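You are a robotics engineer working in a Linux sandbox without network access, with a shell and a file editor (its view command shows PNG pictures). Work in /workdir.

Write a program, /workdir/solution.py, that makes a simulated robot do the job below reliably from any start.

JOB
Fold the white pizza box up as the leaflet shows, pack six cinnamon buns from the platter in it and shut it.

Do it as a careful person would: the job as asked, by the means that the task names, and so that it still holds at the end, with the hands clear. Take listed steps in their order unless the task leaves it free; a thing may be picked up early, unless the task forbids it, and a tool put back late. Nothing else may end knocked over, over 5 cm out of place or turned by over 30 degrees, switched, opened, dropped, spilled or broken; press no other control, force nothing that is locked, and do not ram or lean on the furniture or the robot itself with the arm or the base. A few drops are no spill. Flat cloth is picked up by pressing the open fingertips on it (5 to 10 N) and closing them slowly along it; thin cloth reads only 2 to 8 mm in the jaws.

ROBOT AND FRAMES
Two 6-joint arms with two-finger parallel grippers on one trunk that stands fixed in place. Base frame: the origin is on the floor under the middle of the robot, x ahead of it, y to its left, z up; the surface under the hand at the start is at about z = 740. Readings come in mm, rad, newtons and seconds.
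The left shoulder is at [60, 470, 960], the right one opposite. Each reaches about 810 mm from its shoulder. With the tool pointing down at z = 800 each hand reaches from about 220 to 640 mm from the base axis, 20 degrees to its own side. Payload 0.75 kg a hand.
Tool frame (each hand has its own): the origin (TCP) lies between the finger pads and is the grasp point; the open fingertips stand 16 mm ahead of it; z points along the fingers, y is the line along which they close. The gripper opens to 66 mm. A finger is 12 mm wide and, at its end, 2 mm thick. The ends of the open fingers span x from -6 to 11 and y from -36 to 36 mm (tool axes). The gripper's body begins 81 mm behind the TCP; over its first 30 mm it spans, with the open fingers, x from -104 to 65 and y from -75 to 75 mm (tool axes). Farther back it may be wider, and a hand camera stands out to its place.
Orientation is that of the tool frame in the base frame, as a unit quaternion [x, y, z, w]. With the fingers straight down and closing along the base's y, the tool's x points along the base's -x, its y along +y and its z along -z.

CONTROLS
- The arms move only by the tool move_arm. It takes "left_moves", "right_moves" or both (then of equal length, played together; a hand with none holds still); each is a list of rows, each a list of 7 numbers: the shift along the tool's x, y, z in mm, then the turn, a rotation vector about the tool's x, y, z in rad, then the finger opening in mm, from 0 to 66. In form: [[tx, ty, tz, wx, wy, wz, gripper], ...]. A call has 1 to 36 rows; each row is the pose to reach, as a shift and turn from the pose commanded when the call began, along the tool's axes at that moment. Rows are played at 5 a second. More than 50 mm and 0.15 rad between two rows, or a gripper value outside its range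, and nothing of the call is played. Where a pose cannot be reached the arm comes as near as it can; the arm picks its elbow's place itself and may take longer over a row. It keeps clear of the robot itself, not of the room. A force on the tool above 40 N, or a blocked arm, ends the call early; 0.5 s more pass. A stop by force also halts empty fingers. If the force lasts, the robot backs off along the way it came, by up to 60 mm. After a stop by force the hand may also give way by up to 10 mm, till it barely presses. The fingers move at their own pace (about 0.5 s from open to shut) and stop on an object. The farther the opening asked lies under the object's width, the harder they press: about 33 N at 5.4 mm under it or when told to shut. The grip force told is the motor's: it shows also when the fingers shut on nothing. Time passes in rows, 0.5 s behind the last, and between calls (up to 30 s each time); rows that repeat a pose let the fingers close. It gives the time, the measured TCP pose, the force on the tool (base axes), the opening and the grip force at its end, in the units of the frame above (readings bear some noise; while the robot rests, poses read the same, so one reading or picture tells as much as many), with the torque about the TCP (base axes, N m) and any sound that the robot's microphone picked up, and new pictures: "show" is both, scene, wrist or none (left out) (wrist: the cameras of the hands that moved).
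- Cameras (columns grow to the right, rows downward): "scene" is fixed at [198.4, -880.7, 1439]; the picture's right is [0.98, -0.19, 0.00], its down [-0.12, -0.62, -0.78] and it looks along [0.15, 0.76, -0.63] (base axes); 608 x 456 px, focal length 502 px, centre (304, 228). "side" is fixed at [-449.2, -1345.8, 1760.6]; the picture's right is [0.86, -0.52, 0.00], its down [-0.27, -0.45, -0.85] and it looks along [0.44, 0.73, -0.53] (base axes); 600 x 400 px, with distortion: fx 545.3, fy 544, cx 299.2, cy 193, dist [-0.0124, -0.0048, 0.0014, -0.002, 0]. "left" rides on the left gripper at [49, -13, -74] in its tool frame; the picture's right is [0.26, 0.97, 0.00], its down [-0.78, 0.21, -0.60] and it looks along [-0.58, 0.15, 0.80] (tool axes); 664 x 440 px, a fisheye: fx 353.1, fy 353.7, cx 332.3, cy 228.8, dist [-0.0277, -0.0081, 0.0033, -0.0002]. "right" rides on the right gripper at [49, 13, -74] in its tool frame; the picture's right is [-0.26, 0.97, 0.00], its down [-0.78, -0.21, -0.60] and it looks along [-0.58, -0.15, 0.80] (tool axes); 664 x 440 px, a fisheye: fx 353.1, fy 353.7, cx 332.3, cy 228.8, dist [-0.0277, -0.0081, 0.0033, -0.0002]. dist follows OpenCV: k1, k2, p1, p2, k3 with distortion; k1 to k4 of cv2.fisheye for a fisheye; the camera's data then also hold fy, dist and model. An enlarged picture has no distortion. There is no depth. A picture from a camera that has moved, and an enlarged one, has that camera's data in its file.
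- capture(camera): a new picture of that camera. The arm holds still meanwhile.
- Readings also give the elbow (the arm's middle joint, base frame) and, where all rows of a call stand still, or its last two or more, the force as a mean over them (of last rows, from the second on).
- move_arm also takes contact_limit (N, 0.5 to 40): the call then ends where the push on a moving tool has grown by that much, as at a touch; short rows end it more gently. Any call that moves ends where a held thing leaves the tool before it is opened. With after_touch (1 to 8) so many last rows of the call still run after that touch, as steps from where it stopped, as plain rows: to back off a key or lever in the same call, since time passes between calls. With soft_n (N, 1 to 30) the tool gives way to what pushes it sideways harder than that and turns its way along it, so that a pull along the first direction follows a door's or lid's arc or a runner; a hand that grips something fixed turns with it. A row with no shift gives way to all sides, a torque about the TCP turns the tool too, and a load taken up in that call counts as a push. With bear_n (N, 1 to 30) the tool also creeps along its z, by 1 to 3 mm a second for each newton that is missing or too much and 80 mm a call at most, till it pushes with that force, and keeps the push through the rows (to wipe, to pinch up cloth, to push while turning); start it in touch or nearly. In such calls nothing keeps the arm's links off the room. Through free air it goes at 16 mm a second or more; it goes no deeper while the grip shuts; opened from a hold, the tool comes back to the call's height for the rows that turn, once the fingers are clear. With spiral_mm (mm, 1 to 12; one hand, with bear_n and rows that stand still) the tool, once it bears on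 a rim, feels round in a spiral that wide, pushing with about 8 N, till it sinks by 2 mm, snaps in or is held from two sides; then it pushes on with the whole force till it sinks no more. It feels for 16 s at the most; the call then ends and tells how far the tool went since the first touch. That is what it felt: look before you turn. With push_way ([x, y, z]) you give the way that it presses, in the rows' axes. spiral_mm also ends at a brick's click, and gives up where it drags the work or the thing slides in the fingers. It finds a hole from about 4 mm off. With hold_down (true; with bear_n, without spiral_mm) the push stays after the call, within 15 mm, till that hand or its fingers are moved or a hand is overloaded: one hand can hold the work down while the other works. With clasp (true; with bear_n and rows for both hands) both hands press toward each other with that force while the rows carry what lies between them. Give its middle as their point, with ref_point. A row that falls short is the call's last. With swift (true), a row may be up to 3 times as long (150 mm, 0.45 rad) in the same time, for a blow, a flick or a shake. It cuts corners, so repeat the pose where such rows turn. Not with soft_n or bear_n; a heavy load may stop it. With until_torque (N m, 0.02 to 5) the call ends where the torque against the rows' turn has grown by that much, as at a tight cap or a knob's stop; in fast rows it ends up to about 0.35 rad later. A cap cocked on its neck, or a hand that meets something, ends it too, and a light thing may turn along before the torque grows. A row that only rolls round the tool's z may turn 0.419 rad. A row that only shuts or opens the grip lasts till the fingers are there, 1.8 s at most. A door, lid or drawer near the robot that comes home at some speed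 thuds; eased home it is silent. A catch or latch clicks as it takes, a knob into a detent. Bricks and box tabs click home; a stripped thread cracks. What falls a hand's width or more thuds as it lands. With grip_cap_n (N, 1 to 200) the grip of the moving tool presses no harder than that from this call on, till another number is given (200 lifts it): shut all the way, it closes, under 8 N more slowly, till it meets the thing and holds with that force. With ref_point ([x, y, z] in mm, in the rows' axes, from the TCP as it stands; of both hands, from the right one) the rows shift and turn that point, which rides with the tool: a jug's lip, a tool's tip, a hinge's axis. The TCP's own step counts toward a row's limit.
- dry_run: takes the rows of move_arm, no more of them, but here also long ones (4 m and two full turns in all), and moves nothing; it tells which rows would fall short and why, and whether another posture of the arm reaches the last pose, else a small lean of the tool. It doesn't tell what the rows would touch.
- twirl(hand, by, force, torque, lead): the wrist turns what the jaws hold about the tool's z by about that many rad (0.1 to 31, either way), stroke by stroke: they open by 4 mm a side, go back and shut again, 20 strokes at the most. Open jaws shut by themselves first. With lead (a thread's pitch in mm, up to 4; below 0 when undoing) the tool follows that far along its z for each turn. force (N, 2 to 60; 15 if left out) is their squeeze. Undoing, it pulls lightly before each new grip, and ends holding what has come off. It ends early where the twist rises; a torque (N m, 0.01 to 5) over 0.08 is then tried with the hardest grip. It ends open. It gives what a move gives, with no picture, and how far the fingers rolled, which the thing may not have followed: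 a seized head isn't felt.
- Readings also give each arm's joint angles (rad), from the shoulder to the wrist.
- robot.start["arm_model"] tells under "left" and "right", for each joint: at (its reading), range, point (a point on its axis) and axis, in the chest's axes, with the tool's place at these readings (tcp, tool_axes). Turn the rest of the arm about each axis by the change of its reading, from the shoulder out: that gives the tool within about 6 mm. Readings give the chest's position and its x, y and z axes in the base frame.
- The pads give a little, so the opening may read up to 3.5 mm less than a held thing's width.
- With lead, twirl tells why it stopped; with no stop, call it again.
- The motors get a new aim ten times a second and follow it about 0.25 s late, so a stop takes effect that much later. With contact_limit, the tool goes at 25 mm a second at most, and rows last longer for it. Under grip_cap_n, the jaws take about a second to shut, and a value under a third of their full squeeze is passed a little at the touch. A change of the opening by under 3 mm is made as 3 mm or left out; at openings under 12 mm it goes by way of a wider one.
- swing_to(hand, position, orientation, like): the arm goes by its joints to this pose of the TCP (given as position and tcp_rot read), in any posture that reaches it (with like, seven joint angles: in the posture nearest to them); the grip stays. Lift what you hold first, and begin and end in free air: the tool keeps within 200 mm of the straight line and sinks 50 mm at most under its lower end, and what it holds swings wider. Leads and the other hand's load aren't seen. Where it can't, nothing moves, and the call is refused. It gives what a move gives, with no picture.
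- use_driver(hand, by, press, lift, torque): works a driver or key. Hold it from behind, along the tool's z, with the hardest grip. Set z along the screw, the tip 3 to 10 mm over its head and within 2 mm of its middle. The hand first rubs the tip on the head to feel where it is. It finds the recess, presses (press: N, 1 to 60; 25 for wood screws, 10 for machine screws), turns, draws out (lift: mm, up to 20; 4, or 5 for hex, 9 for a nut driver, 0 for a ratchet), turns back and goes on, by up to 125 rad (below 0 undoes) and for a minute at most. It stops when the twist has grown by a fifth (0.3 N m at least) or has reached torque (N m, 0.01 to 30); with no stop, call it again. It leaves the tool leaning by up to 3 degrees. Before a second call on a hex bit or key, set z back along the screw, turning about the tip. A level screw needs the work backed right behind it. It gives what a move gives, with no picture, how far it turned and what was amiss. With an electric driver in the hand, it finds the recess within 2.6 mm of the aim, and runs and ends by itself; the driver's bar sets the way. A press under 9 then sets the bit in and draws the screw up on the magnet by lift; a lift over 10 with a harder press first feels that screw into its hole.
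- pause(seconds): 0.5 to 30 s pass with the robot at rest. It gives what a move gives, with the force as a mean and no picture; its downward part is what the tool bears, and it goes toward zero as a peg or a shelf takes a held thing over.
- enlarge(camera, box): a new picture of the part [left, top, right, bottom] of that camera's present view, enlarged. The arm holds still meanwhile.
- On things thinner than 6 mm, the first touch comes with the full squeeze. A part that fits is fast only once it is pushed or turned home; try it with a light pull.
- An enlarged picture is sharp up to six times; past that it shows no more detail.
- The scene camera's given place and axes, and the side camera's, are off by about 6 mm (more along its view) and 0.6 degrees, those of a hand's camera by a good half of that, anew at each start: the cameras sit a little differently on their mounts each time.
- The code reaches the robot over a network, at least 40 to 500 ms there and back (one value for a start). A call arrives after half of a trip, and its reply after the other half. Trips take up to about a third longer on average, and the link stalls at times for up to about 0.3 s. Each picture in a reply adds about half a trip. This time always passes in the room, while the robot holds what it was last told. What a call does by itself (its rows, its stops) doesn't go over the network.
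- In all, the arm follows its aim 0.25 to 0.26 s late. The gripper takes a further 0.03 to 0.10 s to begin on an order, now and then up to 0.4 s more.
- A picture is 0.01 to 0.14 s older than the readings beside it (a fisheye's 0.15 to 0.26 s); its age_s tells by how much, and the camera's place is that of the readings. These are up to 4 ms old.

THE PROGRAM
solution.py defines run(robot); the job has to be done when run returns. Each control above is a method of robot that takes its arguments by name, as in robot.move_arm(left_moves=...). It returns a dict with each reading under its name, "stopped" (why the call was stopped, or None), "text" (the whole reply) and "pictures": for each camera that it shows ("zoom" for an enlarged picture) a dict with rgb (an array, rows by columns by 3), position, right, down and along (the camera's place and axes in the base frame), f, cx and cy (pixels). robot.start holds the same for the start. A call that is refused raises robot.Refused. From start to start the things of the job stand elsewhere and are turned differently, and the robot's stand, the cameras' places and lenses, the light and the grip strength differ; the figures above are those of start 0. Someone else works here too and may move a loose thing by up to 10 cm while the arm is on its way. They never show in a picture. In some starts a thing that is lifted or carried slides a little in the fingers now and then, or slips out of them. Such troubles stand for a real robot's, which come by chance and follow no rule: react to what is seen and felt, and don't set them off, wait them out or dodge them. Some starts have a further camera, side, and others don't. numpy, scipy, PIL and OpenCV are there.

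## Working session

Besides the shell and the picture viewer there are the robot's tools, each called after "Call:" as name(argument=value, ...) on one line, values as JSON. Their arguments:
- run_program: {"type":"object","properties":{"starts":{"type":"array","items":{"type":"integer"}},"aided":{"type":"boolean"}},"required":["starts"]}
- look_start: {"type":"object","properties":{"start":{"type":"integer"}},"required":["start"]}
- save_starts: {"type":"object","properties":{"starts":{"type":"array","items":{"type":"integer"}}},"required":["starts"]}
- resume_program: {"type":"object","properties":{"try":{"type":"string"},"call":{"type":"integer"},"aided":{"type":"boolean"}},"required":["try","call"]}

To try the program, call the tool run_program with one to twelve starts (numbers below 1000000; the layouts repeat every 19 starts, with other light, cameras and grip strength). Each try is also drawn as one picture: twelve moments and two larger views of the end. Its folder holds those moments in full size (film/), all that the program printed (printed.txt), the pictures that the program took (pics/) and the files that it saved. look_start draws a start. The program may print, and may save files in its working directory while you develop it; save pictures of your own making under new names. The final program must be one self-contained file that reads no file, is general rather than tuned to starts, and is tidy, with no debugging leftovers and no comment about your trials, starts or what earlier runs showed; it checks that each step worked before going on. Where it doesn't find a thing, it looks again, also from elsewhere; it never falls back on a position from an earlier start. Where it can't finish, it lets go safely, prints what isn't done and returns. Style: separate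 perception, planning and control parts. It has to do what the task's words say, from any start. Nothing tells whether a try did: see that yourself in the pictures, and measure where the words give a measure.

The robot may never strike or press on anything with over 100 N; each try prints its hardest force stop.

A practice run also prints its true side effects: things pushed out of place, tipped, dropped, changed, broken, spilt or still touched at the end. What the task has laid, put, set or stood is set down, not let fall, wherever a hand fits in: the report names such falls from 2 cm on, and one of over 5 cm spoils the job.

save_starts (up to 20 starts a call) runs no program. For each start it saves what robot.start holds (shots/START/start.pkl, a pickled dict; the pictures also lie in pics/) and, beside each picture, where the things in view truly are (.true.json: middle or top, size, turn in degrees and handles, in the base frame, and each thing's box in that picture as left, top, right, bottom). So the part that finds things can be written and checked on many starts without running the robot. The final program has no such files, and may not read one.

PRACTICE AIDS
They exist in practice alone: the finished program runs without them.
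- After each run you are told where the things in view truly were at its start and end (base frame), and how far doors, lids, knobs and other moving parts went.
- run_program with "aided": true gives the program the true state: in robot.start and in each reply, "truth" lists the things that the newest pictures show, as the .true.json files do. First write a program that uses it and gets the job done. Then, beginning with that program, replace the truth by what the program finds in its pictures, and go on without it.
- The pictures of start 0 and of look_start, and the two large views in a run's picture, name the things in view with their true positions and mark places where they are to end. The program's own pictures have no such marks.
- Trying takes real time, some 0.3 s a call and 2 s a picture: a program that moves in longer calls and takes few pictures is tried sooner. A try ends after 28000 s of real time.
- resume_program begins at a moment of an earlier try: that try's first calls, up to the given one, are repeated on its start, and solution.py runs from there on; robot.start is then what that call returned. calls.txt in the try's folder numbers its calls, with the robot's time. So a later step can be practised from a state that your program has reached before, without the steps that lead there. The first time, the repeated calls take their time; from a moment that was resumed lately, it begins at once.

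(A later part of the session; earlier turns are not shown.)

```bash
cd /workdir && cat src/d_control.py && cat src/e_job.py && cat dev/x.py && cat dev/h.py
```

```text
# ======================================================================================
# Control
# ======================================================================================

class Stopped(Exception):
    """A move ended before its last row."""


class Arm:
    """Moves one hand to true poses, allowing for joint offsets, sag and friction."""

    SAG = np.array([0, 2.75, 3.1, 12, 9, 0]) / 1000             # rad per N m of the arm's own weight
    FRICTION = np.array([4.2, 0.5, 0, 3, 2, 6]) / 1000          # rad
    LOAD_FRICTION = np.array([0, 1.75, 2.5, 0, 0, 0]) / 1000    # rad per N m
    STIFFNESS = np.array([130, 215, 210, 80, 130, 30.0])        # N m per rad
    LOAD_TRIM = np.array([50, 40, 28, 25, 25, 20]) / 1000       # rad; about 15 N at the fingertips

    carrying = False

    def __init__(self, robot, side):
        self.robot, self.side, self.kinematics = robot, side, Kinematics(side)
        self.reading, self.opening, self.way = robot.start, OPEN, np.zeros(6)
        self.given_mount = np.linalg.inv(self.read_pose) @ given_place(robot.start["pictures"][side])
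        self.set_calibration(np.zeros(6), self.given_mount)
        self.rest_here()

    def set_calibration(self, offsets, mount):
        self.offsets, self.mount = offsets, mount

    @property
    def read_pose(self):
        return pose(self.reading[f"{self.side}_position"],
                    Rotation.from_quat(self.reading[f"{self.side}_tcp_rot"]).as_matrix())

    @property
    def joints(self):
        return self.kinematics.inverse(self.read_pose)

    @property
    def pose(self):
        return self.kinematics.forward(self.joints + self.offsets)

    @property
    def goal(self):
        return self.kinematics.forward(self.aim + self.offsets)

    @property
    def gap(self):
        return self.reading[f"{self.side}_finger_gap"]

    def rest_here(self):
        """Take the present pose as the goal, and reckon the command that holds the free arm there."""
        self.aim, self.trim = self.joints, np.zeros(6)
        self.command = self.command_for(self.pose, np.zeros(3))

    def command_for(self, target, push):
        """The pose to command so that the hand comes to a true pose and pushes there."""
        joints = self.kinematics.inverse(target) - self.offsets
        moved = abs(joints - self.aim) > 0.0006
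        self.way, self.aim = np.where(moved, np.sign(joints - self.aim), self.way), np.where(moved, joints, self.aim)
        tool, axes, points = self.kinematics.chain(joints)
        torque = np.cross(axes, (carry(tool, [0, 0, TIP_Z]) - points) / 1000) @ push
        weight = self.kinematics.gravity(joints)
        friction = (self.FRICTION + self.LOAD_FRICTION * abs(weight - torque)) * self.way
        return self.kinematics.forward(joints - self.SAG * weight + friction + torque / self.STIFFNESS + self.trim)

    def send(self, rows, **options):
        """Play rows and tell how many are done. Card that slides from between the fingers is no reason to stop."""
        self.reading = self.robot.move_arm(**{f"{self.side}_moves": np.array(rows, float).tolist()}, **options)
        why = self.reading["stopped"]
        if not why:
            return len(rows)
        self.aim, self.command = self.joints, self.read_pose
        if self.carrying or "left the tool" not in why:
            raise Stopped(why)
        row = re.search(r"row (\d+)", why)
        return max(1, int(row[1]) - 1 if row else len(rows) - 1)

    def play(self, poses, grips=None, push=(0, 0, 0), **options):
        """Go through true poses, one to a row, pushing with the given force."""
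        grips = np.clip(np.broadcast_to(self.opening if grips is None else grips, len(poses)), 0, OPEN)
        steps = [(self.command_for(target, force), grip)
                 for target, grip, force in zip(poses, grips, np.broadcast_to(push, (len(poses), 3)))]
        while steps:
            starts = [self.command] + [command for command, _ in steps]
            steps = [(step, grip) for start, (command, grip) in zip(starts, steps)
                     for step in poses_between(start, command, 48, 0.145)]
            rows = [[*twist_between(self.command, step), grip] for step, grip in steps[:36]]
            self.command, self.opening = steps[len(rows) - 1]
            steps = steps[self.send(rows, **options):]
        self.aim = self.kinematics.inverse(poses[-1]) - self.offsets

    def move(self, target, grip=None, step=30, turn=0.1, **options):
        self.play(poses_between(self.goal, target, step, turn) + [target], grip, **options)

    def travel(self, target, grip=None, step=44, **options):
        """A long move through free air: the TCP goes straight, while the joints pick the way to turn."""
        start, joints = self.goal, self.kinematics.inverse(target) - self.offsets
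        path = [self.kinematics.forward(self.aim + share * (joints - self.aim) + self.offsets)
                for share in np.linspace(0, 1, 21)]
        turn = sum(np.linalg.norm(twist_between(a, b)[3:]) for a, b in zip(path, path[1:]))
        count = int(max(np.linalg.norm(target[:3, 3] - start[:3, 3]) / step, turn / 0.13)) + 1
        poses = [pose(start[:3, 3] + share * (target[:3, 3] - start[:3, 3]),
                      self.kinematics.forward(self.aim + share * (joints - self.aim) + self.offsets)[:3, :3])
                 for share in np.arange(1, count + 1) / count]
        self.play(poses + [target], grip, **options)
        if np.linalg.norm(self.pose[:3, 3] - target[:3, 3]) > 8:
            self.rest_here()
            self.move(target)

    def grip(self, opening, **options):
        self.opening = opening
        self.send([[0, 0, 0, 0, 0, 0, opening]], **options)

    def error(self):
        twist = twist_between(self.goal, self.pose)
        return max(np.linalg.norm(twist[:3]), 140 * np.linalg.norm(twist[3:]))

    def settle(self, tolerance=0.8, limit=0.006, tries=3):
        """Trim the command until the hand is where it should be."""
        for _ in range(tries):
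            if self.error() < tolerance:
                return
            error = self.aim - self.joints
            error[abs(error) < 0.0008] = 0
            self.trim = np.clip(self.trim + error * np.where(np.sign(error) == self.way, 0.9, 0.5), -limit, limit)
            self.way = np.where(error != 0, np.sign(error), self.way)
            self.play([self.goal] * 2)

    def follow(self, poses, grips, tolerance=3):
        """Go through poses against a load that yields, pushing harder where the hand lags."""
        for target, grip in zip(poses, grips):
            self.play([target], grip)
            self.settle(tolerance, self.LOAD_TRIM, 2)

    def capture(self):
        """A picture of the hand's camera, and the joint readings that go with it."""
        data = self.robot.capture(camera=self.side)["pictures"][self.side]
        return data, self.kinematics.inverse(given_place(data) @ np.linalg.inv(self.given_mount))

    def picture(self, data=None, joints=None):
        if data is None:
            data, joints = self.capture()
        tool = self.kinematics.forward(joints + self.offsets)
        return Picture(data, tool @ self.mount, finger_hulls(tool, self.gap))


PRESS = (0, 0, -16)


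def touch_down(arm, tool, opening, tolerance=0.8, **options):
    """Come down from above to a pose on the card and press there."""
    arm.move(raised(tool, 4), opening, step=28, **options)
    arm.settle(tolerance)
    arm.play([raised(tool, 1.5), tool, tool, tool], push=[(0, 0, 0)] * 2 + [PRESS] * 2)


def lift_clear(arm, height=CLEAR):
    """Raise the hand straight up until its fingertips are clear of the box."""
    arm.move(raised(arm.goal, max(0, TABLE + height + TIP_Z - arm.goal[2, 3])), step=36)
    if arm.error() > 6:
        arm.rest_here()


def drag(arm, frame, shift):
    """Slide the box over the table under the pressing fingertips."""
    start, lag = frame @ DRAG, 7
    arm.travel(raised(start, CLEAR), OPEN)
    arm.move(start)
    arm.play([start] * 2, push=(0, 0, -12))
    arm.move(pose([*(shift + lag * unit(shift)), 0]) @ start, step=10, push=(0, 0, -12))


def slide_by_side(arm, side, frame, goal):
    """Take a standing side between the fingers and slide the box to another place."""
    arm.travel(raised(frame @ handle(side), CLEAR - 24), 56)
    arm.move(frame @ handle(side))
    arm.grip(0, grip_cap_n=18)
    try:
        arm.move(goal @ handle(side), step=14, turn=0.05)
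    finally:
        arm.grip(56)


def square_side(arm, side, frame):
    """Stand a side upright between the fingers; its crease's friction then keeps most of that."""
    arm.travel(raised(frame @ handle(side), CLEAR - 24), 56)
    arm.move(frame @ handle(side))
    arm.grip(0, grip_cap_n=12)
    arm.grip(44)


class Pinch:
    """One go at a crease: the hand rocks about the fingertip that presses beside it, and the other lifts the flap."""

    def __init__(self, arm, frame, crease, box):
        self.arm, self.frame, self.crease = arm, frame, crease
        self.angle, self.overhang = crease.angle(box), crease.overhang(box)
        self.folds_over = self.angle > 50 and crease.overfold is not None
        if self.folds_over:
            self.inset = min(crease.length - 5, 61 - self.overhang)
        else:
            self.inset = min(crease.insets[int(self.angle > 10)], 62 - self.overhang)
        self.tilt = -np.degrees(2.7 / (self.inset + crease.length)) if self.angle < 3 else -2.0
        self.gap = min(OPEN, self.inset + self.overhang + 6)

    def hand(self, tilt, gap):
        return self.frame @ self.crease.hand(self.inset, tilt, gap)

    def rock(self, *stages, squeeze=None, **options):
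        """Each stage is (tilt, gap, most degrees to a row). The fingers answer sooner than the arm, so they wait a row."""
        rows = [(self.tilt, self.gap)]
        for tilt, gap, pace in stages:
            count = int(np.ceil(max(1, abs(tilt - rows[-1][0]) / pace, abs(gap - rows[-1][1]) / 5)))
            rows += list(np.linspace(rows[-1], (tilt, gap), count + 1)[1:])
        self.tilt, self.gap = rows[-1]
        grips = [gap for _, gap in rows] if squeeze is None else squeeze
        self.arm.play([self.hand(*row) for row in rows[1:] + rows[-1:]], grips, PRESS, **options)

    def raise_flap(self):
        span = self.inset + self.overhang
        squeeze = span - 24 if self.angle < 10 else 0
        self.rock((self.tilt, span + 0.5, 1), grip_cap_n=8)
        if self.angle < 10:
            self.arm.grip(squeeze)
            gap = self.arm.gap
            if gap > squeeze + 6:
                self.rock((1, gap, 0.7), (6, gap, 1.2), (16, gap, 2), squeeze=squeeze)
        else:
            self.rock((self.tilt, span - 2.5, 1), (self.tilt, span - 2.5, 1), squeeze=squeeze)
            self.rock((16, self.arm.gap, 3), squeeze=squeeze)
        for tilt in (28, 41, min(self.crease.tilt, 54 if self.angle < 28 else 48)):
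            if self.arm.gap < (max(self.gap - 8, squeeze + 4) if squeeze else 5):
                return
            self.rock((tilt, self.arm.gap, 3), squeeze=squeeze)

    def fold_over(self):
        slope, tilt = 180 - self.crease.overfold, 42
        gap = (self.inset * sin(slope) + CARD / 2) / sin(slope + tilt)
        self.rock((20, min(self.gap, self.inset + 12), 6), (tilt, gap, 6), grip_cap_n=25)
        if self.crease.pressed and self.inset > 38:
            lift = np.array([2, 5, 8, 8, 8, 4, 0])
            self.arm.play([self.frame @ self.crease.hand(self.inset - k * cos(tilt), tilt, gap - k, k * 0.3) for k in lift],
                          gap - lift, np.outer(1 + lift / 11, PRESS))

    def let_go(self):
        self.tilt, self.gap = self.crease.tilt_of(np.linalg.inv(self.frame) @ self.arm.pose), self.arm.gap
        self.rock((max(self.tilt - 8, -1.5), min(OPEN, self.gap + 6), 6), (-1.5, OPEN, 7))

    def run(self):
        touch_down(self.arm, self.hand(self.tilt, self.gap), self.gap)
        with contextlib.suppress(Stopped):
            self.fold_over() if self.folds_over else self.raise_flap()
        self.let_go()


def sweep_ear(arm, frame, ear):
    start, opening = ear.hand(ear.SWEEP[0])
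    arm.travel(raised(frame @ start, CLEAR), opening, grip_cap_n=25)
    touch_down(arm, frame @ start, opening, 1.5)
    poses, openings = zip(*ear.path())
    arm.play([frame @ tool for tool in poses], openings, PRESS)


# ======================================================================================
# The job
# ======================================================================================

PARKED = {"left": pose([300, 280, 1040], DOWN), "right": pose([310, -540, 1040], DOWN)}


class Job:
    def __init__(self, robot):
        self.robot, self.left, self.right = robot, Arm(robot, "left"), Arm(robot, "right")
        self.box, self.frame, self.room = Box(0, 0, 0), None, None

    # ---- Looking

    def park(self, arm):
        lift_clear(arm, 200)
        arm.travel(PARKED[arm.side], OPEN)

    def fixed_pictures(self):
        for camera in ("scene", "side"):
            if camera in self.robot.start["pictures"]:
                yield Picture(self.robot.capture(camera=camera)["pictures"][camera])

    def survey(self):
        """Find the blank, calibrate both arms on it, and map what else stands on the table."""
        self.park(self.left)
        for attempt in range(4):
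            pictures = itertools.chain(self.fixed_pictures(), [self.right.picture()])
            self.box = max((find_blank(picture, self.box) for picture in pictures), key=lambda found: found[1])[0]
            shots = {arm: [] for arm in (self.left, self.right)}
            for arm, other in ((self.right, self.left), (self.left, self.right)):
                for view in calibration_views(arm, self.box):
                    arm.travel(view, OPEN)
                    shots[arm].append(arm.capture())
                self.park(arm)
            if self.calibrate_on(shots):
                pictures = [arm.picture(*shot) for arm in shots for shot in shots[arm]]
                self.room = Room(standing_things(pictures, self.box), self.look_for_platter())
                return
        raise Failed("the flat blank was not found")

    def calibrate_on(self, shots):
        sightings = []
        for arm in shots:
            for data, joints in shots[arm]:
                picture = arm.picture(data, joints)
                covariance = sight_blank(picture, self.box)
                if covariance is not None:
                    sightings.append((arm, joints, np.linalg.inv(self.box.frame) @ picture.place, covariance))
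        if any(sum(sighting[0] is arm for sighting in sightings) < 4 for arm in shots):
            return False
        fingers = {arm: sight_fingers([data for data, _ in shots[arm]], arm.given_mount, arm.gap) for arm in shots}
        self.box, misfits = calibrate(list(shots), sightings, fingers, self.box)
        self.frame = self.box.frame
        return misfits.max() < 4

    def look_for_platter(self):
        for x, y in ((300, 130), (380, 130), (320, 240), (330, 30)):
            self.left.travel(pose([x, y, 1030], DOWN), OPEN)
            platter = find_platter(self.left.picture())
            if platter is not None:
                return platter
        raise Failed("the platter was not found")

    def hover(self, arm, spot=(0, -20, 0), yaw=None, height=290):
        """Bring a hand's camera over a spot of the box."""
        yaw = (90 if arm is self.right else -60) if yaw is None else yaw
        lift_clear(arm)
        arm.travel(view_pose(arm, carry(self.box.frame, spot), rot_z(yaw) @ DOWN, height, 14), OPEN)

    def look(self, arm, worked=()):
        """Bring the box up to date from where the hand is; failing that, search for it from farther off."""
        found = track_box(arm.picture(), self.box, worked)
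        spot = self.box.moved(0, 0, 0).corners(worked or ["base"]).mean(0) * [0.7, 0.7, 0]
        for yaw, height in ((None, 300), (0, 360), (40 if arm is self.right else -90, 340)):
            if found is None:
                self.hover(arm, spot, yaw, height)
                picture = arm.picture()
                found = (track_box(picture, self.box, worked, 40, 12)
                         or track_box(picture, find_blank(picture, self.box)[0], worked, 40, 12))
        if found is None:
            raise Failed("the box was lost from sight")
        self.box, self.frame = found

    # ---- Placing the box

    @contextlib.contextmanager
    def working(self, arm):
        """However a move at the box ends, the hand comes clear of it."""
        with contextlib.suppress(Stopped):
            yield
        lift_clear(arm)

    def make_room(self, hands):
        """Slide the box until the hands' poses are within reach and clear of everything. True if it was moved."""
        later = [(self.right, tool) for hand in ("left", "right") for tool in Ear(hand, "front").key_poses()]
        for attempt in range(5):
            if self.room.margin(self.box, hands) > 5:
                break
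            movers = [(None, DRAG)] + [(side, handle(side)) for side in ("left side", "right side")
                                       if self.box.angles[side] > 60
                                       and self.room.margin(self.box, [(self.right, handle(side))]) > -3]
            options = [(*self.room.best_place(self.box, hands, (self.right, tool), bool(side), later), side)
                       for side, tool in movers]
            goal, _, side = max(options, key=lambda option: option[1] + 3 * bool(option[2]))
            shift = np.array([goal.x - self.box.x, goal.y - self.box.y])
            if np.linalg.norm(shift) < 4 and abs(goal.yaw - self.box.yaw) < 2:
                break
            with self.working(self.right):
                if side:
                    slide_by_side(self.right, side, self.frame, goal.frame)
                else:
                    drag(self.right, self.frame, shift)
            self.box = goal
            self.hover(self.right)
            self.look(self.right)
        if self.room.margin(self.box, hands) < -12:
            raise Failed("there is no room to work on the box")
        return attempt > 0

    # ---- Folding

    def fold(self, crease):
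        """Work a crease until its flap stays up."""
        arm, folded_over, hovering = self.right, 0, False
        for _ in range(9):
            if self.make_room([(arm, tool) for tool in crease.key_poses()]) or not hovering:
                arm.travel(self.frame @ crease.hand(7, 0, OPEN, CLEAR), OPEN)
                self.look(arm)
            pinch = Pinch(arm, self.frame, crease, self.box)
            with self.working(arm):
                arm.travel(raised(pinch.hand(pinch.tilt, pinch.gap), 75), pinch.gap)
                pinch.run()
            self.look(arm, [crease.name])
            folded_over, hovering = folded_over + pinch.folds_over, True
            if crease.angle(self.box) > crease.goal - 3 * max(0, folded_over - 1):
                return
        raise Failed(f"the {crease.name} would not stay up")

    def roomiest_first(self, parts):
        return sorted(parts, key=lambda part: -self.room.margin(self.box, [(self.right, tool) for tool in part.key_poses()]))

    def fold_sides(self):
        for side in self.roomiest_first(SIDES):
            self.fold(side)

    def fold_ears(self, end):
        arm = self.right
        for ear in self.roomiest_first([Ear("right", end), Ear("left", end)]):
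            for _ in range(4):
                self.make_room([(arm, tool) for tool in ear.key_poses()])
                self.hover(arm, ear.middle, 0, 230)
                self.look(arm)
                with self.working(arm):
                    sweep_ear(arm, self.frame, ear)
                self.hover(arm, ear.middle, 0, 230)
                self.look(arm, [ear.name])
                if self.box.angles[ear.name] > 72:
                    break
            else:
                raise Failed(f"the {ear.name} would not stay in")
from h import *
def hold(J):
    R,L=J.right,J.left
    hands=[(L,t) for t in RollOver.key_poses()]+[(R,RollOver.HOLD)]
    J.make_room(hands); log('margin',J.room.margin(J.box,hands))
    T=J.frame@RollOver.HOLD; R.travel(raised(T,CLEAR),10); R.move(T); R.play([T]*2,push=(0,0,-20)); st(R,'hold')
    L.travel(view_pose(L,carry(J.box.frame,[0,110,0]),rot_z(-70)@DOWN,240,30),OPEN); J.look(L)
def vh(J,A):
    F=np.linalg.inv(J.frame)@A.pose; return ' '.join('(%.0f,%.0f)'%tuple(carry(F,[TIP_X,k*A.gap/2,TIP_Z])[1:]) for k in (-1,1))
def front(J): zoom(J.robot,carry(J.box.frame,[0,80,30]),150)
def follow(J,P,tag):
    L=J.left
    for p,g in P:
        L.follow([J.frame@p],[g]); st(L,tag+' '+vh(J,L))
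def raising(J):
    L=J.left; T=J.frame@RollOver.approach(); L.travel(raised(T,CLEAR),OPEN,grip_cap_n=25); L.move(T); L.settle(1.5); st(L,'down')
    J.push=np.zeros(3); follow(J,RollOver.raising(),'raise'); front(J)
def rolling(J):
    L=J.left; P=RollOver.rolling()
    follow(J,P[:4],'roll'); front(J); follow(J,P[4:7],'roll'); front(J); follow(J,P[7:],'roll'); front(J)
    L.grip(0); st(L,'squeeze'); front(J)
def release(J):
    L=J.left; L.grip(30); st(L,'open'); lift_clear(L); st(L,'up'); front(J)
def overtest(J):
    R=J.right; c=SIDES[1]
    for cap,top in ((25,152),(25,152),(200,165),(200,175)):
        R.travel(J.frame@c.hand(c.inset,0,OPEN,CLEAR),OPEN); J.look(R,[c.name])
        p=Pinch(R,J.frame,c,c.angle(J.box)); R.travel(raised(p.hand(p.tilt,p.gap),75),p.gap)
        touch_down(R,p.hand(p.tilt,p.gap),p.gap); slope=180-top; gap=(p.inset*sin(slope)+1.4)/sin(slope+40)
        with contextlib.suppress(Stopped): p.rock((20,min(p.gap,p.inset+12),6),(40,gap,6),grip_cap_n=cap)
        st(R,'top %.0f'%gap); zoom(J.robot,carry(J.frame,[-90,0,20]),130)
        p.let_go(); lift_clear(R); zoom(J.robot,carry(J.frame,[-90,0,20]),130)

def square(J):
    for c in SIDES:
        J.hover(J.right); J.look(J.right); J.make_room([(J.right,handle(c.name))])
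        with J.working(J.right): square_side(J.right,c.name,J.frame)
    J.hover(J.right); J.look(J.right,[c.name for c in SIDES])
def zero(J):
    J.box=J.box.bent({n:0. for n in HINGES if abs(J.box.angles[n])<3})
"""dev harness: logging proxy + checkpoints around final.py"""
import sys,pickle,time,traceback,os
sys.path.insert(0,'/workdir/dev')
import final
from final import *
np.set_printoptions(suppress=True,precision=1,linewidth=170)
LOG=open('log.txt','w')
def log(*a): print(*a,file=LOG,flush=True)
def short(n): return ''.join(w[0] for w in n.split())
def angles(r):
    o=[]
    for t in r.get('truth') or []:
        n=t['name']
        if n=='white pizza box': o.append('[%.0f %.0f %.0f %.0f t%s]'%(*t['centre'],(t['yaw']%360)-180,t['tilt']))
        elif 'now' in t and abs(t['now'])>1.5: o.append('%s %.0f'%(short(n[16:]),t['now']))
    return ' '.join(o[:1]+sorted(o[1:]))
def show(b): return None if b is None else '[%.1f %.1f %.1f] '%(b.x,b.y,b.yaw)+' '.join(sorted('%s %.0f'%(short(n),a) for n,a in b.angles.items() if abs(a)>1.5))
class Proxy:
    verbose=False
    def __init__(s,robot,n=0):
        s._r=robot;s.n=n;s.start=robot.start;s.Refused=robot.Refused;s.last=robot.start;s.known={};s.note(robot.start)
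    def note(s,r):
        s.last=r; s.t=r.get('t',getattr(s,'t',0))
        for t in r.get('truth') or []:
            if t['name']=='white pizza box': s.known['box']=t
            elif 'now' in t: s.known[t['name'][16:]]=t['now']
    def truth(s):
        t=s.known['box']; return Box(t['centre'][0],t['centre'][1],t['yaw']%360-180,{h:s.known.get(h,0.) for h in HINGES})
    def __getattr__(s,k):
        f=getattr(s._r,k)
        def g(**kw):
            s.n+=1; r=f(**kw); s.note(r)
            snd=[l for l in r['text'].split('\n') if 'ound' in l or 'heard' in l]
            if k=='move_arm' and (s.verbose or r['stopped'] or snd):
                h='left' if 'left_moves' in kw else 'right'
                log('  .',s.n,h[0],'t%.0f'%r['t'],'F%.0f,%.0f,%.0f'%tuple(r[h+'_force']),'g',r[h+'_finger_gap'],r[h+'_grasp_force'],(r['stopped'] or '')[:100],snd or '',angles(r))
            return r
        return g
def tips(A):
    T=A.pose;g=A.gap/2
    return 'h%.1f,%.1f'%tuple((T@[TIP_X,y,16,1])[2]-740 for y in (-g,g))
def st(A,tag=''):
    r=A.reading; log(tag,A.side[0],'t%.0f'%r['t'],'e%.0f,%.0f,%.0f'%tuple(A.pose[:3,3]-A.goal[:3,3]),'F%.0f,%.0f,%.0f'%tuple(r[A.side+'_force']),'g',A.gap,r[A.side+'_grasp_force'],angles(r))
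SC={}
def zoom(robot,X,half=110,cam='scene'):
    if cam not in SC: SC[cam]=robot.capture(camera=cam)['pictures'][cam]
    p=SC[cam]
    d=np.array(X)-p['position']; z=d@p['along']; q=np.array([p['f']*(d@p['right'])/z+p['cx'],p['f']*(d@p['down'])/z+p['cy']]); w=half*p['f']/z
    H,W=p['rgb'].shape[:2]; q=np.clip(q,[w,w*.75],[W-w,H-w*.75])
    r=robot.enlarge(camera=cam,box=[int(q[0]-w),int(q[1]-w*.75),int(q[0]+w),int(q[1]+w*.75)]); log('   zoom',angles(r)); return r
class P(pickle.Pickler):
    def persistent_id(s,o): return 'robot' if isinstance(o,Proxy) else None
def stages(robot,init,L,stop=None):
    t=robot.start.get('t',0); robot=Proxy(robot)
    key=lambda r:'/workdir/dev/ck/%.1f_%.1f_%.1f.pkl'%(r['t'],r['right_position'][0],r['left_position'][0])
    if t>0.5:
        import glob; num=lambda f:np.array(f.split('/')[-1][:-4].split('_'),float); f=min(glob.glob('/workdir/dev/ck/*_*.pkl'),key=lambda f:abs(num(f)-num(key(robot.start)))@[3,1,1])
        u=pickle.Unpickler(open(f,'rb')); u.persistent_load=lambda _:robot
        J,robot.n,robot.known,last=u.load(); i=[n for n,_ in L].index(last)+1
    else: J=init(robot); i=0
    for name,f in L[i:]:
        log('==',name); t0=time.time()
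        try: f(J)
        except Exception:
            log(''.join(traceback.format_exc().splitlines(True)[-7:])); zoom(robot,robot.truth().frame[:3,3],220); return
        r=robot.pause(seconds=0.5)
        P(open(key(r),'wb')).dump((J,robot.n,robot.known,name)); log('CKPT',name,'call',robot.n,'t%.0f'%r['t'],'real %.0f'%(time.time()-t0),angles(r))
        if name==stop: break
def spy():
    """log what the job sees beside the truth"""
    def wrap(cls,name,after=None,before=None):
        f=getattr(cls,name)
        def g(*a,**k):
            if before: before(*a,**k)
            r=f(*a,**k)
            if after: after(r,*a,**k)
            return r
        setattr(cls,name,g)
    def looked(r,J,arm,*a,**k):
        T=J.robot.truth(); b=J.box; seen={t['name'][16:] for t in J.robot.last.get('truth') or []}
        d=' '.join('%s %.0f/%.0f'%(short(n),b.angles[n],T.angles[n]) for n in HINGES if n in seen and (abs(b.angles[n]-T.angles[n])>3.5 or (a and n in a[0])))
        log('look',J.robot.n,arm.side[0],'t%.0f'%J.robot.t,'[%.0f %.0f %.0f] d%.0f,%.0f,%.0f'%(T.x,T.y,T.yaw,b.x-T.x,b.y-T.y,b.yaw-T.yaw),'z%.1f a%.1f,%.1f'%(J.frame[2,3]-740,*np.degrees(J.frame[2,:2])),d)
        if hasattr(final,'_last'): pickle.dump(final._last+(T,),open('look%03d.pkl'%J.robot.n,'wb'))
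    wrap(Job,'look',looked)
    def tb(r,picture,box,*a):
        final._last=(picture.data,picture.place,picture.fingers,box,a)
        if r is None: log('   LOST'); pickle.dump(final._last+(None,),open('lost%d.pkl'%(time.time()%1e5),'wb'))
    wrap(final,'track_box',tb)
    def pic(r,s,data,place=None,fingers=()): s.data=data; s.fingers=fingers
    wrap(Picture,'__init__',pic)
    wrap(final,'drag',before=lambda arm,f,sh:log('drag',sh))
    wrap(final,'slide_by_side',before=lambda arm,side,f,g:log('slide',side,g[:2,3],'%.0f'%np.degrees(np.arctan2(g[1,0],g[0,0]))))
    wrap(final,'touch_down',lambda r,arm,*a,**k:log('   down','e%.1f,%.1f,%.1f'%tuple(arm.pose[:3,3]-arm.goal[:3,3]),'F%.0f'%arm.reading[arm.side+'_force'][2],tips(arm)))
    wrap(Pinch,'let_go',before=lambda s:log('   top tilt %.0f g %.0f'%(s.tilt,s.arm.gap),' '.join('%s %.0f'%(short(n),s.arm.robot.known.get(n,-99)) for n in [s.crease.name])))
    pl=Arm.play
    def play(s,poses,grips=None,push=(0,0,0),**k):
        pl(s,poses,grips,push,**k)
        if np.shape(push)==(7,3): st(s,'   pressed')
    Arm.play=play
    wrap(final,'calibrate',lambda r,arms,*a:log('cal',show(r[0]),r[1],*[np.degrees(A.offsets) for A in arms]))
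```

```bash
cd /workdir && cat src/b_perception.py
```

```text
# ======================================================================================
# Perception
# ======================================================================================

WORK_AREA = Grid((120, 820), (-760, 380), 3.0)


def given_place(picture):
    u, _, v = np.linalg.svd(np.stack([picture["right"], picture["down"], picture["along"]], 1))
    return pose(picture["position"], u @ v)


class Picture:
    """A picture with its lens and with the place of its camera in the base frame."""

    def __init__(self, data, place=None, fingers=()):
        self.place = given_place(data) if place is None else place
        self.fisheye = data.get("model") == "fisheye"
        self.lens = np.array([data["f"], data.get("fy", data["f"])])
        self.centre = np.array([data["cx"], data["cy"]]) - 0.5
        self.distortion = np.asarray(data.get("dist", np.zeros(5)), float)
        self.rgb = gaussian_filter(np.asarray(data["rgb"], np.float32), (0.7, 0.7, 0))
        whiteness = self.rgb[..., 2] - 0.45 * self.rgb[..., 0]
        self.whiteness = whiteness / max(np.percentile(whiteness, 95), 10)
        spread = self.rgb[..., 0] - self.rgb[..., 2]
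        dark = (self.rgb.max(-1) < 0.33 * np.percentile(self.rgb.max(-1), 90)) & (spread < 0.3 * self.rgb[..., 0] + 3)
        hidden = cv2.erode(dark.astype(np.uint8), np.ones((7, 7)))
        for corners in fingers:
            cv2.fillConvexPoly(hidden, cv2.convexHull(np.int32(self.pixels(corners))), 1)
        self.hidden = cv2.dilate(hidden, np.ones((13, 13)))

    def pixels(self, points, place=None):
        x, y, z = np.moveaxis(carry(np.linalg.inv(self.place if place is None else place), points), -1, 0)
        k = self.distortion
        if self.fisheye:
            radius = np.hypot(x, y) + 1e-9
            angle = np.minimum(np.arctan2(radius, z), 1.45)
            scale = angle * np.polyval([*k[3::-1], 1], angle ** 2) / radius
            x, y = x * scale, y * scale
        else:
            x, y = (np.clip(c / np.maximum(z, 1e-3), -1.2, 1.2) for c in (x, y))
            square = x * x + y * y
            scale = np.polyval([k[4], k[1], k[0], 1], square)
            x, y = (x * scale + 2 * k[2] * x * y + k[3] * (square + 2 * x * x),
                    y * scale + k[2] * (square + 2 * y * y) + 2 * k[3] * x * y)
        return np.stack([x, y], -1) * self.lens + self.centre

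    @staticmethod
    def sample(image, pixels, order=1, outside=0):
        return map_coordinates(image, [pixels[..., 1], pixels[..., 0]], order=order, cval=outside)

    def shows(self, pixels):
        return self.sample(self.hidden, pixels, 0, 1) == 0

    def from_above(self, grid, height):
        """The picture laid on a level plane, and a mask of the cells that it shows."""
        pixels = self.pixels(grid.points(height)).astype(np.float32)
        return cv2.remap(self.rgb, pixels[..., 0], pixels[..., 1], cv2.INTER_LINEAR), self.shows(pixels)

    def steps(self, image, pixels, normals, reach):
        """Where the image falls most steeply along each normal: the distance and the fall."""
        along = np.arange(-reach - 1, reach + 1.01, 0.5)
        probes = pixels[:, None] + normals[:, None] * along[:, None]
        values = self.sample(image, probes)
        fall = (values[:, :-2] - values[:, 2:]) * (1 - 0.4 * (along[1:-1] / reach) ** 2)
        best, row = np.clip(fall.argmax(1), 1, fall.shape[1] - 2), np.arange(len(fall))
        before, peak, after = (fall[row, best + k] for k in (-1, 0, 1))
        shift = np.clip((before - after) / (2 * (before - 2 * peak + after) - 1e-9), -1, 1)
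        return along[1:-1][best] + shift / 2, np.where(peak >= np.maximum(before, after), peak, 0)


def pixel_normals(picture, points, tangents, toward):
    """The pixels of edge points, and the edges' normals there, on the side of the given vectors."""
    pixels = picture.pixels(points)
    normals = unit((picture.pixels(points + 0.1 * tangents) - pixels)[:, ::-1] * [1, -1])
    sides = np.sum(normals * (picture.pixels(points + 0.1 * toward) - pixels), 1)
    return pixels, normals * np.where(sides < 0, -1, 1)[:, None]


class Edges:
    """The points of the box's edges that a picture should show between white card and anything else."""

    def __init__(self, picture, box, names=PANELS):
        frames, eye, panels = box.panel_frames(), picture.place[:3, 3], [PANELS[name] for name in names]
        owners = np.concatenate([[panel.name] * len(panel.points) for panel in panels])
        local = np.concatenate([panel.points for panel in panels])
        in_hole = np.concatenate([panel.in_hole for panel in panels])
        points = np.concatenate([carry(frames[panel.name], panel.points) for panel in panels])
        tangents = np.concatenate([panel.tangents @ frames[panel.name][:3, :3].T for panel in panels])
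        outward = np.concatenate([panel.normals @ frames[panel.name][:3, :3].T for panel in panels])
        rays, distance = unit(points - eye), np.linalg.norm(points - eye, axis=1)
        across = unit(np.cross(rays, tangents))
        across *= np.where(np.sum(across * outward, 1) < 0, -1, 1)[:, None]
        near_in, white_in = box.first_hits(eye, rays - across * 0.4 / picture.lens[0])
        near_out, white_out = box.first_hits(eye, rays + across * 0.4 / picture.lens[0])
        white_out &= ~in_hole
        in_view = (np.minimum(near_in, near_out) > distance - 6) & (box.first_hits(eye, rays)[0] > distance - 1)
        pixels, normals = pixel_normals(picture, points, tangents, across * np.where(white_in, 1, -1)[:, None])
        keep = (white_in != white_out) & in_view & picture.shows(pixels)
        self.picture, self.owners, self.local = picture, owners[keep], local[keep]
        self.points, self.pixels, self.normals = points[keep], pixels[keep], normals[keep]

    def points_of(self, box):
        frames, points = box.panel_frames(), np.zeros_like(self.local)
        for name in set(self.owners):
            points[self.owners == name] = carry(frames[name], self.local[self.owners == name])
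        return points

    def contrast(self, pixels, width):
        """How much whiter the picture is on the card's side of each point, from 0 to 1."""
        inside, outside = (self.picture.sample(self.picture.whiteness, pixels + k * width * self.normals, 0)
                           for k in (-1, 1))
        drop = (inside - outside) / np.maximum(inside, 0.3)
        return np.where(self.picture.shows(pixels), np.clip((drop - 0.15) / 0.35, 0, 1), 0.3)

    def measure(self, reach):
        """How far the picture's edges lie from the points, and which were found."""
        offsets, fall = self.picture.steps(self.picture.whiteness, self.pixels, self.normals, reach)
        return offsets, (fall > 0.04) & self.picture.shows(self.pixels + self.normals * offsets[:, None])

    def agreement(self, tolerance=1.2):
        offsets, found = self.measure(3)
        return found & (abs(offsets) < tolerance)


def fit_edges(picture, box, hinges, spread, reaches):
    """Fit the camera's place (6 numbers), the box's place (3) and some hinges to the picture's edges.

    `spread` is how far each number may be off. Returns the box, the camera's place and the covariance.
    """
    place, spread = picture.place, np.asarray(spread, float)

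    def state(change):
        change = change * spread
        angles = {name: box.angles[name] + c for name, c in zip(hinges, change[9:])}
        moved = box.moved(box.x + change[6], box.y + change[7], box.yaw + change[8]).bent(angles)
        return moved, place @ from_twist(change[:6])

    change, information = np.zeros(len(spread)), np.eye(len(spread))
    for reach in reaches:
        current, picture.place = state(change)
        edges = Edges(picture, current)
        offsets, found = edges.measure(reach)

        def shifts(trial):
            moved, camera = state(trial)
            return np.sum((picture.pixels(edges.points_of(moved), camera) - edges.pixels) * edges.normals, 1)

        slopes = np.stack([shifts(change + 0.01 * axis) / 0.01 for axis in np.eye(len(change))], 1)
        step, scale = np.zeros(len(change)), max(0.4, reach / 4)
        for _ in range(5):
            weights = found / (scale ** 2 + (slopes @ step - offsets) ** 2) / 4
            information = slopes.T @ (slopes * weights[:, None]) + np.eye(len(change))
            step = np.linalg.solve(information, slopes.T @ (weights * offsets) - change)
        change = change + step
    fitted, picture.place = state(change)
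    return fitted, picture.place, np.linalg.inv(information) * np.outer(spread, spread)


def search_place(picture, box, names, shift, turn, count=8):
    """The place near the given one at which the named panels best match the picture."""
    edges = Edges(picture, box, names)
    local = carry(np.linalg.inv(box.frame), edges.points)
    shifts = np.array(list(itertools.product(*[np.linspace(-shift, shift, 2 * count + 1)] * 2, [0])))
    width = max(2.0, 0.7 * shift / count * picture.lens[0] / np.linalg.norm(box.frame[:3, 3] - picture.place[:3, 3]))
    best, best_score = box, -1
    for yaw in box.yaw + np.linspace(-turn, turn, 2 * count + 1):
        points = carry(on_table(box.x, box.y, yaw), local) + shifts[:, None]
        scores = edges.contrast(picture.pixels(points), width).sum(1)
        if scores.max() > best_score:
            best_score, (x, y, _) = scores.max(), shifts[scores.argmax()]
            best = box.moved(box.x + x, box.y + y, yaw)
    return best


def search_angle(picture, box, hinge):
    """The box with the angle of this hinge that best matches the picture. The inner wall bends with the wall top."""
    def bent(angle, share):
        return box.bent({hinge: (1 - share) * angle, **({"wall top": share * angle} if share else {})})

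    def score(candidate, width):
        edges = Edges(picture, bent(*candidate), hanging_on([hinge]))
        return np.sum(np.maximum(edges.contrast(edges.pixels, width), edges.contrast(edges.pixels, 2)) - 0.4)

    shares = (0.1, 0.3, 0.5) if hinge == "inner wall" else (0,)
    rough = sorted(itertools.product(range(0, 113, 4), shares[::2]), key=lambda candidate: -score(candidate, 5))[:2]
    fine = {(angle + step, share) for angle, _ in rough for step in range(-2, 3) for share in shares}
    best = max(fine, key=lambda candidate: score(candidate, 2))
    return bent(*best) if score(best, 2) > 3 else box


def track_box(picture, box, worked=(), shift=20, turn=5):
    """The box as a picture shows it, given roughly where it is; None if the picture doesn't match.

    The hinges named in `worked` may have any angle and have to be in sight. Beside the box comes the
    frame in which the hand that took the picture will meet it.
    """
    place, camera_and_box = picture.place, [1.0] * 3 + [0.002] * 3 + [8, 8, 2]
    box = search_place(picture, box, [name for name in PANELS if name not in hanging_on(worked)], shift, turn)
    doubtful = list(worked)
    for attempt in range(2):
        for hinge in doubtful:
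            box = search_angle(picture, box, hinge)
        loose = [name for name in HINGES if name in worked or box.angles[name]
                 or name.endswith("ear") and box.angles[PANELS[name].parent] > 60]
        box = fit_edges(picture, box, loose, camera_and_box + [4] * len(loose), (max(6, shift / 4), 5, 4, 3, 2))[0]
        edges = Edges(picture, box)
        agreement = edges.agreement()
        votes = {name: agreement[edges.owners == name] for name in loose if name != "wall top"}
        doubtful = [name for name in votes if len(votes[name]) > 5 and votes[name].mean() < 0.35]
        frame, picture.place = place @ np.linalg.inv(picture.place) @ box.frame, place
        if not doubtful:
            break
    seen = all(agreement[np.isin(edges.owners, hanging_on([name]))].sum() > 5 for name in worked)
    return (box, frame) if seen and agreement.sum() > 25 and agreement.mean() > 0.68 else None


def card_likeness(rgb):
    """From -1 for wood to 1 for white card, by the colours of a table that shows some of both."""
    blueness = (rgb[..., 2] + 2) / (rgb[..., 0] + 2)
    lit = blueness[rgb.max(-1) > 0.5 * np.percentile(rgb.max(-1), 95)]
    wood, card = np.percentile(lit, [20, 88])
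    return np.clip((2 * blueness - wood - card) / max(card - wood, 0.1) * 2, -1, 1)


def find_blank(picture, box):
    """Look all over the table for the outline of the box. Returns the best place and its score."""
    rgb, shown = picture.from_above(WORK_AREA, TABLE + CARD)
    likeness = np.float32(card_likeness(rgb) * shown)
    patch, best, best_score = Grid((-390, 391), (-390, 391), WORK_AREA.step), box, -1
    for yaw in range(-90, 91, 2):
        turned = box.moved(0, 0, yaw)
        inside = turned.footprint(patch)
        rim = turned.footprint(patch, 14) & ~inside
        template = np.float32(inside / inside.sum() - rim / rim.sum()) / 2
        scores = cv2.filter2D(likeness, -1, template, borderType=cv2.BORDER_CONSTANT)
        if scores.max() > best_score:
            best_score, best = scores.max(), box.moved(*WORK_AREA.xy.reshape(-1, 2)[scores.argmax()], yaw)
    return best, best_score


def sight_blank(picture, box):
    """Correct the place of a camera that may be some degrees off by the outline of the flat blank.

    Returns the covariance of that place, or None if the picture doesn't match.
    """
    edges = Edges(picture, box)
    turns = np.radians(list(itertools.product(np.arange(-9, 9.1, 1.0), np.arange(-9, 9.1, 1.0), range(-8, 9, 2))))
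    places = [picture.place @ from_twist(np.r_[0, 0, 0, turn]) for turn in turns]
    picture.place = max(places, key=lambda place: edges.contrast(picture.pixels(edges.points, place), 5).sum())
    covariance = fit_edges(picture, box, [], [15] * 3 + [0.05] * 3 + [1e-3] * 3, (10, 8, 6, 4, 3, 2, 2))[2]
    agreement = Edges(picture, box).agreement()
    return covariance[:6, :6] if agreement.sum() > 80 and agreement.mean() > 0.7 else None


def finger_edges(gap):
    """Points on the outlines of the fingertips as a hand camera sees them, with tangents and outward vectors."""
    rows = []
    for s in (-1, 1):
        y = s * (gap / 2 - 0.25)
        for start, along, steps, outward in (
                ([-1.25, y, TIP_Z], [1, 0, 0], np.linspace(1.5, 8.5, 8), [0, 0, 1]),
                ([-1.25, y, TIP_Z], [-0.35, s * 0.09, -1], np.linspace(2, 24, 10), [-1, 0, 0]),
                ([8.8, y + s * 1.2, TIP_Z], [0.19, s * 0.46, -1], np.linspace(3, 24, 10), [1, s, 0])):
            rows += [(np.add(start, np.multiply(along, step)), unit(along), outward) for step in steps]
    return np.array(rows, float).transpose(1, 0, 2)


def finger_hulls(tool, gap):
    corners = np.array([(-1.3, 0, 16), (8.8, 1.2, 16), (-27, 7, -58), (23, 36, -58), (23, 7, -58), (-20, 45, -58)])
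    return [carry(tool, (corners + [0, gap / 2, 0]) * [1, s, 1]) for s in (-1, 1)]


MOUNT_SPREAD = np.array([2.5, 2.5, 5, 0.005, 0.005, 0.005])


def sight_fingers(pictures, mount, gap):
    """Find the fingertips in a hand camera's pictures. Returns a function: mount -> errors in pixels."""
    points, tangents, outward = finger_edges(gap)
    picture = Picture({**pictures[0], "rgb": np.mean([data["rgb"] for data in pictures], 0)}, mount)
    darkness, change = -picture.rgb.mean(-1), np.zeros(6)
    for reach in (20, 12, 8, 5, 3, 3):
        picture.place = mount @ from_twist(change * MOUNT_SPREAD)
        pixels, normals = pixel_normals(picture, points, tangents, outward)
        offsets, fall = picture.steps(darkness, pixels, normals, reach)

        def errors(place):
            return (np.sum((picture.pixels(points, place) - pixels) * normals, 1) - offsets) * (fall > 3)

        change = least_squares(lambda c: np.r_[errors(mount @ from_twist(c * MOUNT_SPREAD)) / max(0.5, reach / 4), c],
                               change, loss="soft_l1").x
    return errors


def calibrate(arms, sightings, fingers, box):
    """Find each arm's joint offsets and camera mount from its sightings of the blank and of its fingertips.

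    A sighting is (arm, joint readings, camera in the box frame, covariance). Returns the box and the misfit.
    """
    joint_spread = np.radians([1.0, 0.5, 0.8, 2.5, 2.0, 2.5])
    noise = np.diag(np.r_[[0.4] * 3, [0.0012] * 3] ** 2)
    weights = [np.linalg.inv(np.linalg.cholesky(covariance + noise)) for *_, covariance in sightings]

    def unpack(x):
        parts = {arm: (part[:6] * joint_spread, arm.given_mount @ from_twist(part[6:] * MOUNT_SPREAD))
                 for arm, part in zip(arms, x[3:].reshape(-1, 12))}
        return parts, box.moved(box.x + 30 * x[0], box.y + 30 * x[1], box.yaw + 5 * x[2])

    def misfits(x):
        parts, placed = unpack(x)
        return np.array([weight @ twist_between(placed.frame @ camera,
                                                arm.kinematics.forward(joints + parts[arm][0]) @ parts[arm][1])
                         for (arm, joints, camera, _), weight in zip(sightings, weights)])

    def residuals(x):
        parts = unpack(x)[0]
        return np.concatenate([x, misfits(x).ravel()] + [fingers[arm](parts[arm][1]) / 0.7 for arm in fingers])

    solution = least_squares(residuals, np.zeros(3 + 12 * len(arms)), loss="soft_l1", f_scale=2).x
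    parts, placed = unpack(solution)
    for arm in arms:
        arm.set_calibration(*parts[arm])
    return placed, np.sqrt(np.mean(misfits(solution) ** 2, axis=1))


def standing_things(pictures, box):
    """Mask of the table's cells beside the flat blank on which something pale stands, such as the leaflet."""
    card, near = box.footprint(WORK_AREA), box.footprint(WORK_AREA, 6)
    around = box.footprint(WORK_AREA, 40) & ~near
    seen, wood = np.zeros((2, *WORK_AREA.shape))
    for picture in pictures:
        rgb, shown = picture.from_above(WORK_AREA, TABLE)
        if (shown & card).any() and (shown & around).any():
            blueness = (rgb[..., 2] + 2) / (rgb[..., 0] + 2)
            limit = 0.42 * np.median(blueness[shown & card]) + 0.58 * np.percentile(blueness[shown & around], 30)
            seen += shown
            wood += shown & (blueness < limit)
    pale = np.uint8((wood < 0.3 * seen) & ~near & (WORK_AREA.xy[..., 0] > 300))
    mask = np.zeros_like(pale)
    for outline in cv2.findContours(cv2.morphologyEx(pale, cv2.MORPH_OPEN, np.ones((5, 5))), cv2.RETR_EXTERNAL,
                                    cv2.CHAIN_APPROX_SIMPLE)[0]:
        if cv2.contourArea(outline) * WORK_AREA.step ** 2 > 2500:
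            cv2.fillPoly(mask, [outline], 1)
    return mask > 0


def platter_mask(grid, place, margin=0.0):
    local = carry(np.linalg.inv(place), grid.points(TABLE))
    return np.all(abs(local[..., :2]) < PLATTER / 2 + margin, -1)


def find_platter(picture):
    """The frame of the platter, a brown rectangle that is darker than the table all round; None if not seen."""
    rgb, shown = picture.from_above(WORK_AREA, PLATTER_TOP)
    level = np.log(rgb[..., 1] + 5)
    brown = (rgb[..., 0] > 1.2 * rgb[..., 1]) & shown
    patch, best, best_score = Grid((-180, 181), (-180, 181), WORK_AREA.step), None, 0.3
    for yaw in range(-90, 90, 2):
        place = on_table(0, 0, yaw)
        local = carry(np.linalg.inv(place), patch.points(TABLE))
        score = 0
        for axis, sign in itertools.product((0, 1), (-1, 1)):
            shift = sign * 5 * place[:2, axis] / WORK_AREA.step
            outer, inner = (cv2.warpAffine(np.float32(np.dstack([level, brown, shown])),
                                           np.c_[np.eye(2), -k * shift], level.shape[::-1]) for k in (1, -1))
            step = np.clip((outer[..., 0] - inner[..., 0]) / 0.25, 0, 1) * inner[..., 1] * outer[..., 2]
            edge = np.float32((abs(sign * local[..., axis] - PLATTER[axis] / 2) < 2)
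                              & (abs(local[..., 1 - axis]) < PLATTER[1 - axis] / 2))
            score = score + cv2.filter2D(step, -1, edge / edge.sum() / 4, borderType=cv2.BORDER_CONSTANT)
        score = gaussian_filter(score, 1.0)
        if score.max() > best_score:
            best_score, best = score.max(), on_table(*WORK_AREA.xy.reshape(-1, 2)[score.argmax()], yaw)
    return best


def find_buns(picture, floor, centre, reach):
    """The middles (x, y) of the buns that lie at about this height near a point, the clearest first.

    A bun shows as an orange patch whose edges, those of its spiral too, run round one point.
    """
    grid = Grid((centre[0] - reach, centre[0] + reach), (centre[1] - reach, centre[1] + reach), 1.0)
    offsets = Grid((-30, 31), (-30, 31), 1.0).xy @ [1, 1j]
    radius, around = abs(offsets), (offsets / np.maximum(abs(offsets), 1)) ** 2

    def roundness(height, inner, outer):
        rgb, shown = picture.from_above(grid, floor + height)
        slope_y, slope_x = np.gradient(np.log(rgb + 8), axis=(0, 1))
        slope = slope_x + 1j * slope_y
        edges = np.sum(slope ** 2, -1) / (np.sum(abs(slope) ** 2, -1) + 0.04 ** 2) * shown
        ring = (radius > inner) & (radius < outer)
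        orange = np.float32(shown & (rgb[..., 0] > 1.25 * rgb[..., 1]) & (rgb[..., 1] > 1.1 * rgb[..., 2]))
        return (sum(cv2.filter2D(part(edges), -1, part(around) * ring / ring.sum()) for part in (np.real, np.imag)),
                cv2.blur(orange, (30, 30)))

    spiral, orange = roundness(BUN_HEIGHT - 2, 5, 20)
    outline = roundness(BUN_HEIGHT / 2, BUN_RADIUS - 3, BUN_RADIUS + 2)[0]
    score, found = gaussian_filter(spiral + outline, 1.5) * (orange > 0.5), []
    while score.max() > 0.6:
        found.append(grid.xy.reshape(-1, 2)[score.argmax()])
        score[np.linalg.norm(grid.xy - found[-1], axis=-1) < 1.6 * BUN_RADIUS] = 0
    return np.reshape(found, (-1, 2))
```

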